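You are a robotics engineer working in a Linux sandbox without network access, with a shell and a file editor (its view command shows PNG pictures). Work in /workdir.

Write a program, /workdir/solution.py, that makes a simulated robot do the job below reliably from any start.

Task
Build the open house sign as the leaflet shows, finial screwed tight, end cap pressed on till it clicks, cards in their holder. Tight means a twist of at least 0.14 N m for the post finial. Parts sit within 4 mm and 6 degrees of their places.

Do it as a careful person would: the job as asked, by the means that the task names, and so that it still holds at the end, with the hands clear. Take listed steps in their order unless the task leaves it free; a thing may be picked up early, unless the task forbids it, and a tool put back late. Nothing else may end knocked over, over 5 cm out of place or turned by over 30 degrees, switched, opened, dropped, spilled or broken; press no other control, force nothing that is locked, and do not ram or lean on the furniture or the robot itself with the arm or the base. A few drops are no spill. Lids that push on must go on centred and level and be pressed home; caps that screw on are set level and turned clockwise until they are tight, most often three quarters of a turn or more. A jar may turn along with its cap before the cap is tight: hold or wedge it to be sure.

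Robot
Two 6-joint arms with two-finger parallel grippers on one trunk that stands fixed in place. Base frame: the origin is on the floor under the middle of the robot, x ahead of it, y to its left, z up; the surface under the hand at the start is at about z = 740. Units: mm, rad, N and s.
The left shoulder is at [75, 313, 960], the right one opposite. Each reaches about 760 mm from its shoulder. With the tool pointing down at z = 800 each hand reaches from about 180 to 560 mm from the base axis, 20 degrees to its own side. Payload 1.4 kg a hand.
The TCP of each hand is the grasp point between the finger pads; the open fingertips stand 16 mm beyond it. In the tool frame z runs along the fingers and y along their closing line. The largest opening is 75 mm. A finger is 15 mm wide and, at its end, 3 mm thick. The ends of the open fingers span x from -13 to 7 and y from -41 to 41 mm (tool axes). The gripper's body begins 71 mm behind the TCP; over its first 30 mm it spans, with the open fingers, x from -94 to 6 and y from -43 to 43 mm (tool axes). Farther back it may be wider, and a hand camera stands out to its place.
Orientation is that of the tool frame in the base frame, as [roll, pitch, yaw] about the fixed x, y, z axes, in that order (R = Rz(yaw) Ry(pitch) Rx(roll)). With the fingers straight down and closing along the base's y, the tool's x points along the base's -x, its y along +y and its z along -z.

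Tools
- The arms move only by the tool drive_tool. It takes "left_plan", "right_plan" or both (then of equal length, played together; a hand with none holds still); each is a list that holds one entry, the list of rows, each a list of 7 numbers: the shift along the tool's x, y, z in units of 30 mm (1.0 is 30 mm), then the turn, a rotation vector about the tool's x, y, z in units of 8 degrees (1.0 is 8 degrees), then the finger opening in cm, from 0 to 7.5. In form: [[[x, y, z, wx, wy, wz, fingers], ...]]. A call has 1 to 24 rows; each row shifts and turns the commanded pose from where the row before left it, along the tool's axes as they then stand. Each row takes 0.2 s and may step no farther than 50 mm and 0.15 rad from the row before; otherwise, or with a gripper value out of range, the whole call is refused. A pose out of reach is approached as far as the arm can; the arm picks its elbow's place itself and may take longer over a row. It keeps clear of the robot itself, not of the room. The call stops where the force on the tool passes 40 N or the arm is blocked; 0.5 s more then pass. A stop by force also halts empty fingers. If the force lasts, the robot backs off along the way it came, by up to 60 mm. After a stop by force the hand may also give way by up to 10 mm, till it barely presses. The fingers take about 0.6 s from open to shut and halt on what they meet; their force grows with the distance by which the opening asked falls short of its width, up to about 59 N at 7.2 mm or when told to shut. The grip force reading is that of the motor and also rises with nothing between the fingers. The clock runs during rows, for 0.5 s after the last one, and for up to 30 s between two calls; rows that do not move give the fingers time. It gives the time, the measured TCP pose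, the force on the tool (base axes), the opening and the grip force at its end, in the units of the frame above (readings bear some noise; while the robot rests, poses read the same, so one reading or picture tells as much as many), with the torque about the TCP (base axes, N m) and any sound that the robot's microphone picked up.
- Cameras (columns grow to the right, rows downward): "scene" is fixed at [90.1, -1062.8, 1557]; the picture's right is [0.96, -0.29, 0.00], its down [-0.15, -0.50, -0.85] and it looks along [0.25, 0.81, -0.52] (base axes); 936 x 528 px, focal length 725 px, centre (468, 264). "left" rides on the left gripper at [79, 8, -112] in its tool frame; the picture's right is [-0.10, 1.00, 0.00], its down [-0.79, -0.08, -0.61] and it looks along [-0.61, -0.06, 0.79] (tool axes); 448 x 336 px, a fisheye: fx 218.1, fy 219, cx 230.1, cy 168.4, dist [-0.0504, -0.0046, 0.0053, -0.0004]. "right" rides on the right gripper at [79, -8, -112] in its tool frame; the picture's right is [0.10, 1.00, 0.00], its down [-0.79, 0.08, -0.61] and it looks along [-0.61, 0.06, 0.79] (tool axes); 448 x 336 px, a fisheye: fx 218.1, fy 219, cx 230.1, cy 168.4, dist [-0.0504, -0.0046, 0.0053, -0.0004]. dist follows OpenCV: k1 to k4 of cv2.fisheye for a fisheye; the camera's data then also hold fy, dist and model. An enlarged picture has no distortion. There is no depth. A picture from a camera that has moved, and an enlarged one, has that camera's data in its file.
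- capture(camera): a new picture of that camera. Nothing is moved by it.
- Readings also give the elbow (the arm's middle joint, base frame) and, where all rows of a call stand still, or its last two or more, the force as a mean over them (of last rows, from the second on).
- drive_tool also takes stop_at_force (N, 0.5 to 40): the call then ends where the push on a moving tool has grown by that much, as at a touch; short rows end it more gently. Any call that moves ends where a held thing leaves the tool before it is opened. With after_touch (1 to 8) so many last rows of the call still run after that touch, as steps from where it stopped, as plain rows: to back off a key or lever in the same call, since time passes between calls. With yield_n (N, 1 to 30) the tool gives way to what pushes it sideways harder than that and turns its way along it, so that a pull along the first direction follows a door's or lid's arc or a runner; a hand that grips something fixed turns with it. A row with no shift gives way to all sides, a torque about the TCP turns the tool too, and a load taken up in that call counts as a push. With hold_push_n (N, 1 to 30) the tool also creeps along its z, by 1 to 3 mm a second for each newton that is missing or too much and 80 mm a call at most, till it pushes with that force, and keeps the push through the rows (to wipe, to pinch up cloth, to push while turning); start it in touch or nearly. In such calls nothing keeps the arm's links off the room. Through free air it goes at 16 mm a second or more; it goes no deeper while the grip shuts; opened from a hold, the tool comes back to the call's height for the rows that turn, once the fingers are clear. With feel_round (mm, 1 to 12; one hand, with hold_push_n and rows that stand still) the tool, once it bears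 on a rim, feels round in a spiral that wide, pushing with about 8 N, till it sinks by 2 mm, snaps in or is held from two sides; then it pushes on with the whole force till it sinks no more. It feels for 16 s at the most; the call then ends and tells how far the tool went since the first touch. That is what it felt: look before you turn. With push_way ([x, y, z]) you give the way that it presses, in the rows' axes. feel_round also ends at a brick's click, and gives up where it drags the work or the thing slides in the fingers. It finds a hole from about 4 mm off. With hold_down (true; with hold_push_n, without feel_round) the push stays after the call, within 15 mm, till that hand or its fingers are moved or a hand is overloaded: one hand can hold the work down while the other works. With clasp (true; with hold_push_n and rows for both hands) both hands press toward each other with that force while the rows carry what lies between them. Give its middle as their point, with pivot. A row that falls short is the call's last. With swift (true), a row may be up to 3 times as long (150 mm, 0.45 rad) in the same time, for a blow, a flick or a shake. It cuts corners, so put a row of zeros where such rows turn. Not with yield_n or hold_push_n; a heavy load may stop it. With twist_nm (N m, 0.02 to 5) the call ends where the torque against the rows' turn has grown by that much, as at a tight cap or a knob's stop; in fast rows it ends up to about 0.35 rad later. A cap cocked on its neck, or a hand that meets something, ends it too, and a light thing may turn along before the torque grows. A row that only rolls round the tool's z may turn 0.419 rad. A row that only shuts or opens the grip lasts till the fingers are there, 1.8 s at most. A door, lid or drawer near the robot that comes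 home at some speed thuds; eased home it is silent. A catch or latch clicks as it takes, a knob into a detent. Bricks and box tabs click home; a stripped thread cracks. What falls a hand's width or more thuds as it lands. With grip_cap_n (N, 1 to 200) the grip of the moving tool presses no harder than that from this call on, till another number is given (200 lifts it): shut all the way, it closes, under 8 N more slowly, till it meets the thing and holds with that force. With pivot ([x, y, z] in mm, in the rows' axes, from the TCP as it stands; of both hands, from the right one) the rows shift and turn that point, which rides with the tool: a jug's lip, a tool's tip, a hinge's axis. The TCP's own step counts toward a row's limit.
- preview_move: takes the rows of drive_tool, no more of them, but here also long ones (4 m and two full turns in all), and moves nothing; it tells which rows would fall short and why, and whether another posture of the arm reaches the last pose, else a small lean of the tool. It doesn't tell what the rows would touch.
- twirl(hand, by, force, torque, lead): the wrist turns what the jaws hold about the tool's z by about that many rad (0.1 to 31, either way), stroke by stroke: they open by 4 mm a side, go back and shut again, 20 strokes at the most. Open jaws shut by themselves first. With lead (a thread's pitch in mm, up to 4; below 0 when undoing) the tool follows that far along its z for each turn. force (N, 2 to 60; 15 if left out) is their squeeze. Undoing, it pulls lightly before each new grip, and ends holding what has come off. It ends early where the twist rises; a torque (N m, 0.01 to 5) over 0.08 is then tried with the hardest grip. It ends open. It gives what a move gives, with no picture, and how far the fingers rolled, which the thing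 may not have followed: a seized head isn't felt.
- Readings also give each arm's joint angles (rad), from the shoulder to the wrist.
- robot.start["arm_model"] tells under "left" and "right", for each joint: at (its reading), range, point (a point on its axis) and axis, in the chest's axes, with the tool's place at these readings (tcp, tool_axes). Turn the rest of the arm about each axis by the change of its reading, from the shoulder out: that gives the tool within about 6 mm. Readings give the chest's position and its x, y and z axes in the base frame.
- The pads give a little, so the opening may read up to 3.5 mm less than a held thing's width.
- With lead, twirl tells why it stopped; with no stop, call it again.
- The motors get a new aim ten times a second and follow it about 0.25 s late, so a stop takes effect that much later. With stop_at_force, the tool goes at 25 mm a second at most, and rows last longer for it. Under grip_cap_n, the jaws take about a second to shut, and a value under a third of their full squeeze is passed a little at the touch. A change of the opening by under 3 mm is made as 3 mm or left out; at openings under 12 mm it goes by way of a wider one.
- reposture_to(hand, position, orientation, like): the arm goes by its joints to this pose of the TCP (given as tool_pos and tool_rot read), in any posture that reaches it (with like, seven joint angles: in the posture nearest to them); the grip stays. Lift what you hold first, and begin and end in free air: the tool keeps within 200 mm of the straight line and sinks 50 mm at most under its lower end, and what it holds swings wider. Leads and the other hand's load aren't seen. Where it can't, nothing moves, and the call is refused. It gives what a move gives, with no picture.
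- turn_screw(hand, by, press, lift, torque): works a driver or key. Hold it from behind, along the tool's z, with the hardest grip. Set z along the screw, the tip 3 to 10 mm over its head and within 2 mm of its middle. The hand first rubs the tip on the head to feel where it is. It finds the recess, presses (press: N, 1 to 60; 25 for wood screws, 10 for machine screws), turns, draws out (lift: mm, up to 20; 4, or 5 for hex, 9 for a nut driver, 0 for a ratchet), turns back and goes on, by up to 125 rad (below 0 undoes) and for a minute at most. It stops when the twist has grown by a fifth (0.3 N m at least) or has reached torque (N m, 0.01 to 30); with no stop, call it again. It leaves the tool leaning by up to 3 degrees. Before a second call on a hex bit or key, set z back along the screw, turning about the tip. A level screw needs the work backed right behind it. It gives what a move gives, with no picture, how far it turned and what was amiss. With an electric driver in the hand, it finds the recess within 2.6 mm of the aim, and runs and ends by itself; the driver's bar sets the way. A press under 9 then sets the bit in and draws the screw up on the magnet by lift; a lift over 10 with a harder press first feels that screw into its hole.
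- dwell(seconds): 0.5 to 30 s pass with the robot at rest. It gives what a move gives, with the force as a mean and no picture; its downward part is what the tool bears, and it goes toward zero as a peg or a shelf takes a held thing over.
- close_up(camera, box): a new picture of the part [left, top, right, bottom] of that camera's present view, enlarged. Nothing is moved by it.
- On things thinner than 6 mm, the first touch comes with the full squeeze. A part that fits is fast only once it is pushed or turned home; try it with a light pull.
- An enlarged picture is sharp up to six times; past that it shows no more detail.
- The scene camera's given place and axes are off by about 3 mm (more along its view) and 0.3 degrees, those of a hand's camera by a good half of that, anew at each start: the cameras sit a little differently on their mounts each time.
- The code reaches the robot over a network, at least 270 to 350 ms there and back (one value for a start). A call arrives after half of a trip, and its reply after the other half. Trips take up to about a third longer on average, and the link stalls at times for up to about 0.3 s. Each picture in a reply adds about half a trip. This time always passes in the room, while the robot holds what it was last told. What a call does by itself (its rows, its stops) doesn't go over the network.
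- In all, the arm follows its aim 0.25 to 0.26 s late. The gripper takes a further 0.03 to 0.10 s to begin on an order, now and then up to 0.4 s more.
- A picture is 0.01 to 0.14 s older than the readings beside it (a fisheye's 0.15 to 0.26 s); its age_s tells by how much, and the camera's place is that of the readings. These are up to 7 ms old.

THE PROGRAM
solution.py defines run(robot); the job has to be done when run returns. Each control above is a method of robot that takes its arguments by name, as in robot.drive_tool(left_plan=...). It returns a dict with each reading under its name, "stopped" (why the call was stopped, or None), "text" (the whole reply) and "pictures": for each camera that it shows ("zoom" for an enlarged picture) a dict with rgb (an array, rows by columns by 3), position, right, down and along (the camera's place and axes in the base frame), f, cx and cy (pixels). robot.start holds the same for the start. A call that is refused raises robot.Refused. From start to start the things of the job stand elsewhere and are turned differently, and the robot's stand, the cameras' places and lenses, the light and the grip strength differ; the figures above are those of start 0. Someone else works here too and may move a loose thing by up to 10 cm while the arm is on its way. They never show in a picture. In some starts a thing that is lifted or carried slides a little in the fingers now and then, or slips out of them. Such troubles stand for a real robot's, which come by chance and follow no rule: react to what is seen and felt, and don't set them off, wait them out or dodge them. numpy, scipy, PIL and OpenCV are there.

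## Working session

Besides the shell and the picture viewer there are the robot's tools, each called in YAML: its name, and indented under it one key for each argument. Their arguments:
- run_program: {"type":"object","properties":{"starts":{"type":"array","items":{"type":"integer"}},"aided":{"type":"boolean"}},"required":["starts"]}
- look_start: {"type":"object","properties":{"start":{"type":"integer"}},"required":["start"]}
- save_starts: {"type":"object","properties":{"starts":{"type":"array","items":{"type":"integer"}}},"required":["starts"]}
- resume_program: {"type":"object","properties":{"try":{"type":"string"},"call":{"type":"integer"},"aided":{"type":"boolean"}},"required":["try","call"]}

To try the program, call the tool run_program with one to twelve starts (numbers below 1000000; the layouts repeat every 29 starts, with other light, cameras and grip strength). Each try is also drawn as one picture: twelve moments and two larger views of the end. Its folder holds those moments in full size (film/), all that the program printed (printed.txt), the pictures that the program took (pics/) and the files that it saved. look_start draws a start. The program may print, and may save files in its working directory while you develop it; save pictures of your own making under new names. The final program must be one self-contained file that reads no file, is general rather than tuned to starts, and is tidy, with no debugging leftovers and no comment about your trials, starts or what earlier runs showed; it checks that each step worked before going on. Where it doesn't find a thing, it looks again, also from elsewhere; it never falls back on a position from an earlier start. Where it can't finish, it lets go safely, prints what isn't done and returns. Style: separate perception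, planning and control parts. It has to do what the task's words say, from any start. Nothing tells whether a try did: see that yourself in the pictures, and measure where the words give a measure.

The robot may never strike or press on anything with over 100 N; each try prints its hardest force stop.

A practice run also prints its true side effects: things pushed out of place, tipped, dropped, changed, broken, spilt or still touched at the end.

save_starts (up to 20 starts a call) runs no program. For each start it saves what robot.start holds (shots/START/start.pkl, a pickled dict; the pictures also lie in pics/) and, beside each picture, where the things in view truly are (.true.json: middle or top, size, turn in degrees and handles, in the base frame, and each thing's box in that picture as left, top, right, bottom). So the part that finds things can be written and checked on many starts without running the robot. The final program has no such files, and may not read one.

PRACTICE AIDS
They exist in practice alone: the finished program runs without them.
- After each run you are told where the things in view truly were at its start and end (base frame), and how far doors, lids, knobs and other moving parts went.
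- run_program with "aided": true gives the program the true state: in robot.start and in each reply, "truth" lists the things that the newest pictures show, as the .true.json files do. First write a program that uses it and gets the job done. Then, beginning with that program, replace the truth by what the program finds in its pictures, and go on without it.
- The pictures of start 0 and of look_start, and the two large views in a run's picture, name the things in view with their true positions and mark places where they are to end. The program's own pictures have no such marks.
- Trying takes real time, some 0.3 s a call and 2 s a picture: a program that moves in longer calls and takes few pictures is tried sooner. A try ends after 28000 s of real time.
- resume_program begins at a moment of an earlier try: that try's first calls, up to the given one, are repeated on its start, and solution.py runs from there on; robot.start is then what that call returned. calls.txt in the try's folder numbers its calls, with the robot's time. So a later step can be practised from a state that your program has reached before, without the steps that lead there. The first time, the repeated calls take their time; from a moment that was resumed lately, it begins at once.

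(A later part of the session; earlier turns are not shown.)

```bash
cd /workdir && ls && wc -l src/* dev.py exp/* && cat src/00_head.py src/10_shape.py src/15_parts.py
```

```text
__pycache__
dev.py
ed.py
exp
fs.sh
go.sh
mk.sh
old
pics
runs
sheet.py
shots
solution.py
src
start0
tr.sh
v
      126 src/00_head.py
      205 src/10_shape.py
      113 src/15_parts.py
      152 src/20_kin.py
      214 src/30_view.py
      196 src/35_belief.py
       68 src/38_eyes.py
       68 src/50_space.py
       84 src/52_path.py
      308 src/55_grasp.py
      175 src/60_hands.py
      326 src/70_job.py
       54 dev.py
       15 exp/a4.py
        8 exp/a5.py
       13 exp/a6.py
       11 exp/a7.py
       12 exp/a8.py
       51 exp/ba.pkl
        2 exp/cfg.py
   101887 exp/db.pkl
       11 exp/e1.py
       39 exp/e2.py
       21 exp/e3.py
       31 exp/e4.py
       10 exp/e5.py
       49 exp/g1.py
       66 exp/g2.py
       16 exp/g3.py
       15 exp/g4.py
       23 exp/g5.py
       36 exp/g6.py
       17 exp/io_.py
      283 exp/kin.pkl
       29 exp/lay.py
       10 exp/plot.py
       53 exp/pm.py
       24 exp/r1.py
       11 exp/r2.py
       17 exp/r3.py
       30 exp/r4.py
       37 exp/simple.py
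        8 exp/t1.py
       14 exp/t2.py
       13 exp/t3.py
        4 exp/t4.py
       22 exp/t5.py
   104977 total
"""Builds the open house sign: post, arm, peg, panel, end cap, rider, finial, holder, cards.

The file has five parts: geometry, models, perception, planning and control, followed by the
steps of the job. Lengths are in mm, angles in rad, forces in N; poses are 4 x 4 matrices.
"""
import copy
import functools
import itertools
from dataclasses import dataclass, replace

import cv2
import numpy as np
from scipy import ndimage
from scipy.sparse.csgraph import dijkstra
from scipy.spatial import ConvexHull
from scipy.spatial.transform import Rotation

# ======================================================================================
# Geometry
# ======================================================================================

X, Y, Z = np.eye(3)
DEG = np.pi / 180


def unit(v):
    v = np.asarray(v, float)
    return v / np.maximum(np.linalg.norm(v, axis=-1, keepdims=True), 1e-12)


def norm(v):
    return np.linalg.norm(v, axis=-1)


def dot(a, b):
    return (a * b).sum(-1)


def rot(vector):
    return Rotation.from_rotvec(np.array(vector, float)).as_matrix()


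def rotvec(matrix):
    return Rotation.from_matrix(matrix).as_rotvec()


def pose(position=(0, 0, 0), axes=np.eye(3)):
    position, axes = np.asarray(position, float), np.asarray(axes, float)
    out = np.zeros(np.broadcast_shapes(position.shape[:-1], axes.shape[:-2]) + (4, 4))
    out[..., :3, :3], out[..., :3, 3], out[..., 3, 3] = axes, position, 1
    return out


def inv(frame):
    axes = np.swapaxes(frame[..., :3, :3], -1, -2)
    return pose(-(axes @ frame[..., :3, 3:])[..., 0], axes)


def apply(frame, points):
    """Points given in a frame, in the axes in which that frame is given."""
    points = np.asarray(points, float)
    if frame.ndim == 2:
        return points @ frame[:3, :3].T + frame[:3, 3]
    return points @ np.swapaxes(frame[..., :3, :3], -1, -2) + frame[..., None, :3, 3]


def shifted(frame, step):
    return pose(step) @ frame


def turned(frame, vector, about=None):
    """The frame turned by a rotation vector about a point (its own origin by default)."""
    about = frame[:3, 3] if about is None else np.asarray(about, float)
    return pose(about, rot(vector)) @ pose(-about) @ frame


def nudged(frame, twist):
    return shifted(turned(frame, twist[3:]), twist[:3])


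def difference(goal, frame):
    """The twist by which nudged() takes the frame to the goal."""
    return np.r_[goal[:3, 3] - frame[:3, 3], rotvec(goal[:3, :3] @ frame[:3, :3].T)]


def between(start, end, share):
    return nudged(start, share * difference(end, start))


def swing(a, b):
    """The shortest rotation vector that takes direction a to direction b."""
    normal = np.cross(a, b)
    return unit(normal) * np.arctan2(norm(normal), np.dot(a, b))


def wrap(angle):
    return (angle + np.pi) % (2 * np.pi) - np.pi


def screw(twist):
    """The small motion of a frame for a twist given in its own axes."""
    twist = np.asarray(twist, float)
    return pose(twist[..., :3], rot(twist[..., 3:]))


def unscrew(frame):
    return np.r_[frame[:3, 3], rotvec(frame[:3, :3])]


def adjoint(frame):
    """Takes a twist in a frame's own axes to the axes in which that frame is given."""
    out = np.kron(np.eye(2), frame[:3, :3])
    out[:3, 3:] = np.cross(frame[:3, 3], frame[:3, :3].T).T
    return out


def spread(mm, degrees):
    """A covariance of twists from standard deviations (one for all axes, or one for each)."""
    return np.diag(np.r_[np.ones(3) * mm, np.ones(3) * degrees * DEG] ** 2)


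def in_own_axes(frame, covariance):
    back = np.kron(np.eye(2), frame[:3, :3].T)
    return back @ covariance @ back.T


# ======================================================================================
# Models: shapes
# ======================================================================================

GREEN, WHITE, BROWN, TAN, BRASS, TEAL, RED, BLACK, LABEL, ANY = range(10)


def corners(low, high):
    return np.array(list(itertools.product(*zip(low, high))), float)


def circle(count):
    angles = (np.arange(count) + 0.5) * 2 * np.pi / count
    return np.stack([np.cos(angles), np.sin(angles), 0 * angles], 1)


def carve(low, high, cut_low, cut_high):
    """The boxes that remain of a box when another is cut out of it."""
    if (cut_low >= high).any() or (cut_high <= low).any():
        return [(low, high)]
    low, high, rest = low.copy(), high.copy(), []
    for k in (2, 0, 1):
        if cut_low[k] > low[k]:
            rest.append((low.copy(), np.where(np.arange(3) == k, cut_low, high)))
            low[k] = cut_low[k]
        if cut_high[k] < high[k]:
            rest.append((np.where(np.arange(3) == k, cut_high, low), high.copy()))
            high[k] = cut_high[k]
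    return rest


class Shape:
    """A rigid thing: convex solids, which hide and touch, and points on its edges, which are seen.

    An edge point is a row of: place, tangent, the normals of both faces, fillet radius, edge number.
    """

    STEP = 0.8

    def __init__(self):
        self.planes, self.first, self.paints = np.zeros((0, 4)), [], []
        self.vertices, self.edges = np.zeros((0, 3)), np.zeros((0, 14))
        self.hulls, self.rods, self.domes, self.count = [], [], [], 0

    def solid(self, points, paint):
        planes = np.unique(ConvexHull(points).equations.round(5), axis=0)
        self.first.append(len(self.planes))
        self.planes = np.vstack([self.planes, planes])
        self.paints.append(paint)
        self.hulls.append(np.array(points, float))
        self.vertices = np.vstack([self.vertices, points])
        self.low, self.high = self.vertices.min(0), self.vertices.max(0)
        self.middle = (self.low + self.high) / 2
        self.radius = norm(self.vertices - self.middle).max()
        return self

    @staticmethod
    def rows(points, tangents, normal_a, normal_b, fillet, number):
        columns = np.broadcast_arrays(points, tangents, normal_a, normal_b)
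        return np.hstack([*columns, np.tile([fillet, number], (len(points), 1))])

    def edge(self, points, tangents, normal_a, normal_b, fillet=0.0):
        self.count += 1
        self.edges = np.vstack([self.edges, self.rows(points, tangents, normal_a, normal_b, fillet, self.count)])

    def line(self, start, end, normal_a, normal_b, fillet=0.0):
        way, length = unit(end - start), norm(end - start)
        along = np.arange(fillet + 0.7, length - fillet - 0.5, self.STEP)
        self.edge(start + along[:, None] * way, way, normal_a, normal_b, fillet)

    def block(self, low, high, paint, fillet=0.0, pockets=()):
        """A box; a pocket is a box cut out of it, open where it reaches a face."""
        low, high = np.array(low, float), np.array(high, float)
        boxes, eye = [(low, high)], np.eye(3)
        for cut in [None, *pockets]:
            ends = np.array([low, high] if cut is None else cut, float)
            for k, a, b in itertools.product(range(3), (0, 1), (0, 1)):
                i, j = (k + 1) % 3, (k + 2) % 3
                open_i, open_j = ends[a, i] == (low, high)[a][i], ends[b, j] == (low, high)[b][j]
                if cut is None or not (open_i and open_j):
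                    at = ends[a, i] * eye[i] + ends[b, j] * eye[j]
                    self.line(at + ends[0, k] * eye[k], at + ends[1, k] * eye[k],
                              eye[i] * (1 if open_i == a else -1), eye[j] * (1 if open_j == b else -1),
                              fillet if cut is None else 0.0)
            if cut is not None:
                boxes = [piece for box in boxes for piece in carve(*box, *ends)]
        for box in boxes:
            self.solid(corners(*box), paint)
        return self

    def sticker(self, low, high, paint, normal):
        """A printed rectangle on a face."""
        points = np.unique(corners(low, high), axis=0)
        for a, b in ((0, 1), (1, 3), (3, 2), (2, 0)):
            self.line(points[a], points[b], normal, normal)
        return self.solid(np.vstack([points - 0.2 * normal, points + 0.02 * normal]), paint)

    def ring(self, frame, radius, normal_a, normal_b, fillet=0.0):
        """A circle round a frame's z; the faces' normals are given as (outward, along z)."""
        out = circle(int(2 * np.pi * radius / self.STEP)) @ frame[:3, :3].T
        axis = frame[:3, 2]
        for arc in np.array_split(out, 4):
            self.edge(frame[:3, 3] + radius * arc, np.cross(axis, arc), normal_a[0] * arc + normal_a[1] * axis,
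                      normal_b[0] * arc + normal_b[1] * axis, fillet)
        return self

    def hole(self, at, normal, radius):
        return self.ring(pose(at, rot(swing(Z, normal))), radius, (0, np.sign(normal.sum())), (-1, 0))

    def rod(self, frame, profile, paint, fillet=0.0):
        """A convex turned piece round a frame's z; the profile lists (radius, height) upward."""
        profile = np.array(profile, float)
        steps = unit(np.diff(profile, axis=0))
        normals = [(0, -1), *zip(steps[:, 1], -steps[:, 0]), (0, 1)]
        for k, (radius, height) in enumerate(profile):
            self.ring(frame @ pose(height * Z), radius, normals[k], normals[k + 1], fillet)
            if k and radius == profile[k - 1, 0]:
                self.rods.append((frame, radius, np.arange(profile[k - 1, 1] + 0.7, height - 0.5, self.STEP)))
        return self.solid(apply(frame, np.vstack([r * circle(14) + h * Z for r, h in profile])), paint)

    def dome(self, centre, radii, paint):
        """An ellipsoid."""
        self.domes.append((np.array(centre, float), np.array(radii, float)))
        globe = [np.cos(a) * circle(12) + np.sin(a) * Z for a in np.linspace(-1.35, 1.35, 7)]
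        return self.solid(centre + np.vstack(globe) * radii, paint)

    def wedge(self, points, paint):
        """The convex hull of points, with its sharp edges."""
        hull = ConvexHull(points)
        for a, neighbours in enumerate(hull.neighbors):
            for b in neighbours[neighbours > a]:
                if hull.equations[a, :3] @ hull.equations[b, :3] < 0.9:
                    ends = hull.points[np.intersect1d(hull.simplices[a], hull.simplices[b])]
                    self.line(*ends, hull.equations[a, :3], hull.equations[b, :3])
        return self.solid(hull.points, paint)

    def rims(self, eye):
        """Edge points where the round faces turn away from an eye."""
        rows = []
        for frame, radius, heights in self.rods:
            seen = apply(inv(frame), eye)
            for side in (-1, 1) if norm(seen[:2]) > radius else ():
                angle = np.arctan2(seen[1], seen[0]) + side * np.arccos(radius / norm(seen[:2]))
                out = frame[:3, :2] @ (np.cos(angle), np.sin(angle))
                points = frame[:3, 3] + radius * out + heights[:, None] * frame[:3, 2]
                sight = unit(eye - points)
                rows.append(self.rows(points, frame[:3, 2], out + sight, out - sight, 0, -1 - len(rows)))
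        for centre, radii in self.domes:
            seen = (eye - centre) / radii
            near = min(1 / norm(seen), 1.0)
            around = circle(int(2 * np.pi * radii.max() / self.STEP)) @ rot(swing(Z, unit(seen))).T
            for arc in np.array_split(around, 6):
                out = near * unit(seen) + np.sqrt(1 - near ** 2) * arc
                points, normals = centre + out * radii, unit(out / radii)
                sight = unit(eye - points)
                rows.append(self.rows(points, np.cross(normals, sight), normals + sight, normals - sight, 0,
                                      -1 - len(rows)))
        return rows

    def outline(self, eye):
        """Edge points that face an eye: places as if sharp, true places, tangents, blur and edge numbers."""
        rows = np.vstack([self.edges, *self.rims(eye)])
        sight = unit(eye - rows[:, :3])
        facing = np.stack([dot(rows[:, 6:9], sight), dot(rows[:, 9:12], sight)])
        keep = facing.max(0) > 0.02
        rows, sight, crease = rows[keep], sight[keep], facing.min(0)[keep] > 0.02
        sharp, tangents, both, fillet = rows[:, :3], rows[:, 3:6], rows[:, 6:9] + rows[:, 9:12], rows[:, 12:13]
        out = unit(np.cross(tangents, sight))
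        out = np.where(crease[:, None], unit(both), out * np.sign(dot(out, both))[:, None])
        return sharp, sharp + fillet * (out - both), tangents, fillet[:, 0] * np.where(crease, 0.4, 0.06), rows[:, 13]

    def cast(self, eye, rays):
        """How far unit rays from an eye go till they hit the shape, and the paint there."""
        far, paint = np.full(len(rays), np.inf), np.full(len(rays), ANY)
        with np.errstate(divide="ignore", invalid="ignore"):
            a, b = (self.low - eye) / rays, (self.high - eye) / rays
            near = np.flatnonzero(np.maximum(np.minimum(a, b).max(1), 0) < np.maximum(a, b).min(1))
            if len(near):
                slope = self.planes[:, :3] @ rays[near].T
                cross = -(self.planes[:, :3] @ eye + self.planes[:, 3] + 0.04)[:, None] / slope
                enter = np.maximum.reduceat(np.where(slope < 0, cross, -np.inf), self.first)
                leave = np.minimum.reduceat(np.where(slope >= 0, cross, np.inf), self.first)
                enter[~((enter < leave) & (enter > 0))] = np.inf
                far[near], paint[near] = enter.min(0), np.array(self.paints)[enter.argmin(0)]
        return far, paint

    def distance(self, points):
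        """A lower bound of the distance from points to the shape; below 0 inside it."""
        heights = self.planes[:, :3] @ points.T + self.planes[:, 3:]
        return np.maximum.reduceat(heights, self.first).min(0)

    def skin(self, spacing):
        """Points spread over the shape, corners first; spacing gives their distance at given points."""
        points = [self.vertices]
        for hull in self.hulls:
            for a, b, c in hull[ConvexHull(hull).simplices]:
                for start, end in ((a, b), (b, c), (c, a), (a, (b + c) / 2), (b, (c + a) / 2), (c, (a + b) / 2)):
                    points.append(np.linspace(start, end, int(norm(end - start) / 2) + 2))
        points, kept = np.vstack(points), []
        while len(points):
            kept.append(points[0])
            points = points[norm(points - points[0]) > spacing(points[0])]
        return np.array(kept)


# ======================================================================================
# Models: the parts of the sign
# ======================================================================================
# A part's frame is as in the finished sign: x along the sign's arm, z up.

TABLE_TOP = 740.0
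UPRIGHT, ON_SIDE, ON_END, INVERTED = np.eye(3), rot(X * np.pi / 2), rot(-Y * np.pi / 2), rot(X * np.pi)


@dataclass
class Part:
    """A part's looks, where it may be pinched, and how it joins its host."""

    shape: Shape
    paint: int                 # the colour by which it is found
    symmetry: int              # turns about z that leave it the same
    rests: tuple = (UPRIGHT,)  # ways to stand or lie, the usual one first
    pinches: tuple = ()        # (middle, closing line, width, cost)
    host: str = None
    seat: np.ndarray = None    # its pose in the host's frame
    way: np.ndarray = None     # the way in, in the host's frame
    travel: float = 0.0        # from the first touch to the seat
    noses: tuple = ((0, 0, 0),)  # the points of the part that enter, one after the other
    steady: tuple = (0,)       # the costs of setting it down in the first of these ways
    spare: float = 0.0         # it may be let go this far short of the seat
    lift: float = 0.0          # on its way in it rides this far above the seat

    @property
    def round(self):
        return self.symmetry > 2

    @property
    def turns(self):
        return pose(axes=rot(np.arange(self.symmetry)[:, None] * Z * 2 * np.pi / self.symmetry))


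def make_parts():
    base = Shape().block((-130, -65, 0), (130, 65, 22), BROWN, 3, [((-109.7, -52.7, 17), (-10.3, -25.3, 22))])
    base.block((-108, 2, 18), (-62, 48, 56), WHITE, 3, [((-99.3, 10.7, 18), (-70.7, 39.3, 56))])
    base.sticker((5, -49, 22.5), (115, -31, 22.5), LABEL, Z)
    rack = Shape().block((-80, -65, 0), (80, 65, 18), TAN, 1, [((-70.4, -53.2, 4), (21.3, -38.3, 18))])
    rack.hole((57.5, -30, 18), Z, 4.5)
    leaflet = Shape().wedge([(x, y, z) for x in (-210, 210) for y, z in ((-97, 1), (-95, 0), (50, 265), (52, 264))], WHITE)
    leaflet.solid(np.array([(x, y, z) for x in (-190, 190) for y, z in ((-90, 0), (45, 240), (96, 0))], float), ANY)
    post = Shape().block((-14, -14, 0), (14, 14, 200), WHITE, 1.5, [((-14, -8.25, 150.2), (14, 8.25, 172.5))])
    post.rod(pose(), [(2.9, 200), (2.9, 210), (2, 211)], BRASS)
    arm = Shape().block((-56, -8, -28), (186, 8, 0), WHITE, 1, [((43, -2.85, -8), (130, 2.85, 0)),
                                                               ((-56, -8, -28), (0, 8, -22))])
    arm.hole((-39.8, 0, 0), Z, 4.1).rod(pose((186, 0, -14), ON_END.T), [(5, 0), (5, 8.6), (3.6, 10)], BRASS)
    arm.line(np.array([-56.0, -8, -22]), np.array([-56.0, 8, -22]), -X, -Z, 1)
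    for side in (-Y, Y):
        arm.line(8 * side + (-56, 0, -22), 8 * side + (0, 0, -22), side, -Z, 1)
    arm.edges = arm.edges[arm.distance(arm.edges[:, :3]) < 0.5]
    peg = Shape().rod(pose(), [(2.7, 0), (3.85, 1.3), (3.85, 26)], BRASS).rod(pose(), [(8, 26), (8, 38), (6, 40)], BRASS)
    panel = Shape().block((-65, -2.5, 0), (65, 2.5, 79), TEAL, 0.5)
    for x in (-52, 52):
        panel.block((x - 5, -12.3, 85.7), (x + 5, 12.3, 122.7), BRASS, 1, [((x - 5, -9.15, 88.8), (x + 5, 9.15, 119.7))])
        panel.solid(corners((x - 4, -2.5, 79), (x + 4, 2.5, 85.7)), BRASS)
    cap = Shape().rod(pose(), [(15, 0), (15, 14)], BLACK).dome((0, 0, 14), (15, 15, 4.5), BLACK)
    rider = Shape().block((-42, -2.5, 0), (42, 2.5, 32), RED, 1)
    finial = Shape().rod(pose(), [(16, 0), (16, 11)], WHITE, 0.3).dome((0, 0, 27), (15, 15, 15), WHITE)
    finial.hole((0, 0, 0), -Z, 3.3)
    holder = Shape().block((-49, -13, 0), (49, 13, 28), TAN, 1, [((-45.5, -7.5, 4), (45.5, 7.5, 28))])
    cards = Shape().block((-44.5, -6.5, 0), (44.5, 6.5, 51), WHITE, 1)
    return {
        "base": Part(base, BROWN, 1),
        "rack": Part(rack, TAN, 1),
        "leaflet": Part(leaflet, WHITE, 1),
        "post": Part(post, WHITE, 2, (ON_END, ON_SIDE),
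                     [((0, 0, z), line, 28, abs(z - 90) / 20) for z in (25, 80, 100, 120, 140, 185) for line in (X, Y)]
                     + [((0, 0, 160), Y, 28, 3.5)],
                     "base", pose((-85, 25, 12)), -Z, 44),
        "arm": Part(arm, WHITE, 1, (UPRIGHT, ON_SIDE, ON_SIDE.T, INVERTED),
                    [((x, 0, -14), line, width, abs(x - 55) / 30) for x in (20, 45, 70, 95, 120, 145, 170)
                     for line, width in ((Y, 16), (Z, 28))],
                    "post", pose((14, 0, 172.3)), -X, 56, [(-56, 0, -11)]),
        "peg": Part(peg, BRASS, 24, (UPRIGHT, rot(X * 81 * DEG), INVERTED),
                    [((0, 0, 33), Y, 16, 0), ((0, 0, 8), Y, 7.7, 1)],
                    "arm", pose((-39.8, 0, -26)), -Z, 26, steady=(5, 0), spare=10),
        "panel": Part(panel, TEAL, 1, (UPRIGHT, rot(X * 83.5 * DEG), rot(-X * 83.5 * DEG)),
                      [((x, 0, z), Y, width, cost) for x in (-52, 52)
                       for z, width, cost in ((106, 24.6, 0), (65, 5, 0.2), (40, 5, 0.2), (15, 5, 0.4))]
                      + [((x, y, 104.2), Z, 37, 3) for x in (-52, 52) for y in (-11.5, 11.5)]
                      + [((x, 0, 106), X, 10, 0.5) for x in (-52, 52)] + [((0, 0, 67), Y, 5, 0)],
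                      "arm", pose((86.5, 0, -119.7)), -X, 156.5, [(-57, 0, 104.2), (47, 0, 104.2)], steady=(), lift=1.4),
        "cap": Part(cap, BLACK, 24, (UPRIGHT, ON_SIDE, INVERTED), [((0, 0, 8), Y, 30, 0), ((0, 0, 10), Y, 30, 0.2)],
                    "arm", pose((186, 0, -14), ON_END.T), -X, 10),
        "rider": Part(rider, RED, 1, (UPRIGHT, ON_SIDE, ON_SIDE.T),
                      [((x, 0, 22), Y, 5, abs(x) / 60) for x in (-32, -16, 0, 16, 32)]
                      + [((x, y, 16), Z, 32, 2) for x in (-25, 25) for y in (-4, 4)],
                      "arm", pose((86.5, 0, -8)), -Z, 8, steady=()),
        "finial": Part(finial, WHITE, 24, (rot(X * 93 * DEG), UPRIGHT), [((0, 0, 9), Y, 32, 0), ((0, 0, 28), Y, 30, 2)],
                       "post", pose((0, 0, 200)), -Z, 11, steady=(1, 0)),
        "holder": Part(holder, TAN, 2, (UPRIGHT, ON_SIDE, INVERTED),
                       [((x, 0, 16), Y, 26, abs(x) / 60) for x in (-36, -18, 0, 18, 36)]
                       + [((x, 0, 14), Z, 28, 1) for x in (-36, 0, 36)],
                       "base", pose((-60, -39, 17)), -Z, 5),
        "cards": Part(cards, WHITE, 2, (UPRIGHT, ON_SIDE),
                      [((x, 0, 38), Y, 13, abs(x) / 60) for x in (-32, -16, 0, 16, 32)],
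                      "holder", pose((0, 0, 4)), -Z, 24),
    }


PARTS = make_parts()
TABLE = (Shape().solid(corners((-400, -1500, 0), (1500, 1500, TABLE_TOP)), GREEN), pose())


def resting(name, rest):
    """The pose of a part that rests on the table with its middle over the origin."""
    shape = PARTS[name].shape
    return pose((TABLE_TOP - ((shape.vertices - shape.middle) @ rest[2]).min()) * Z, rest) @ pose(-shape.middle)
```

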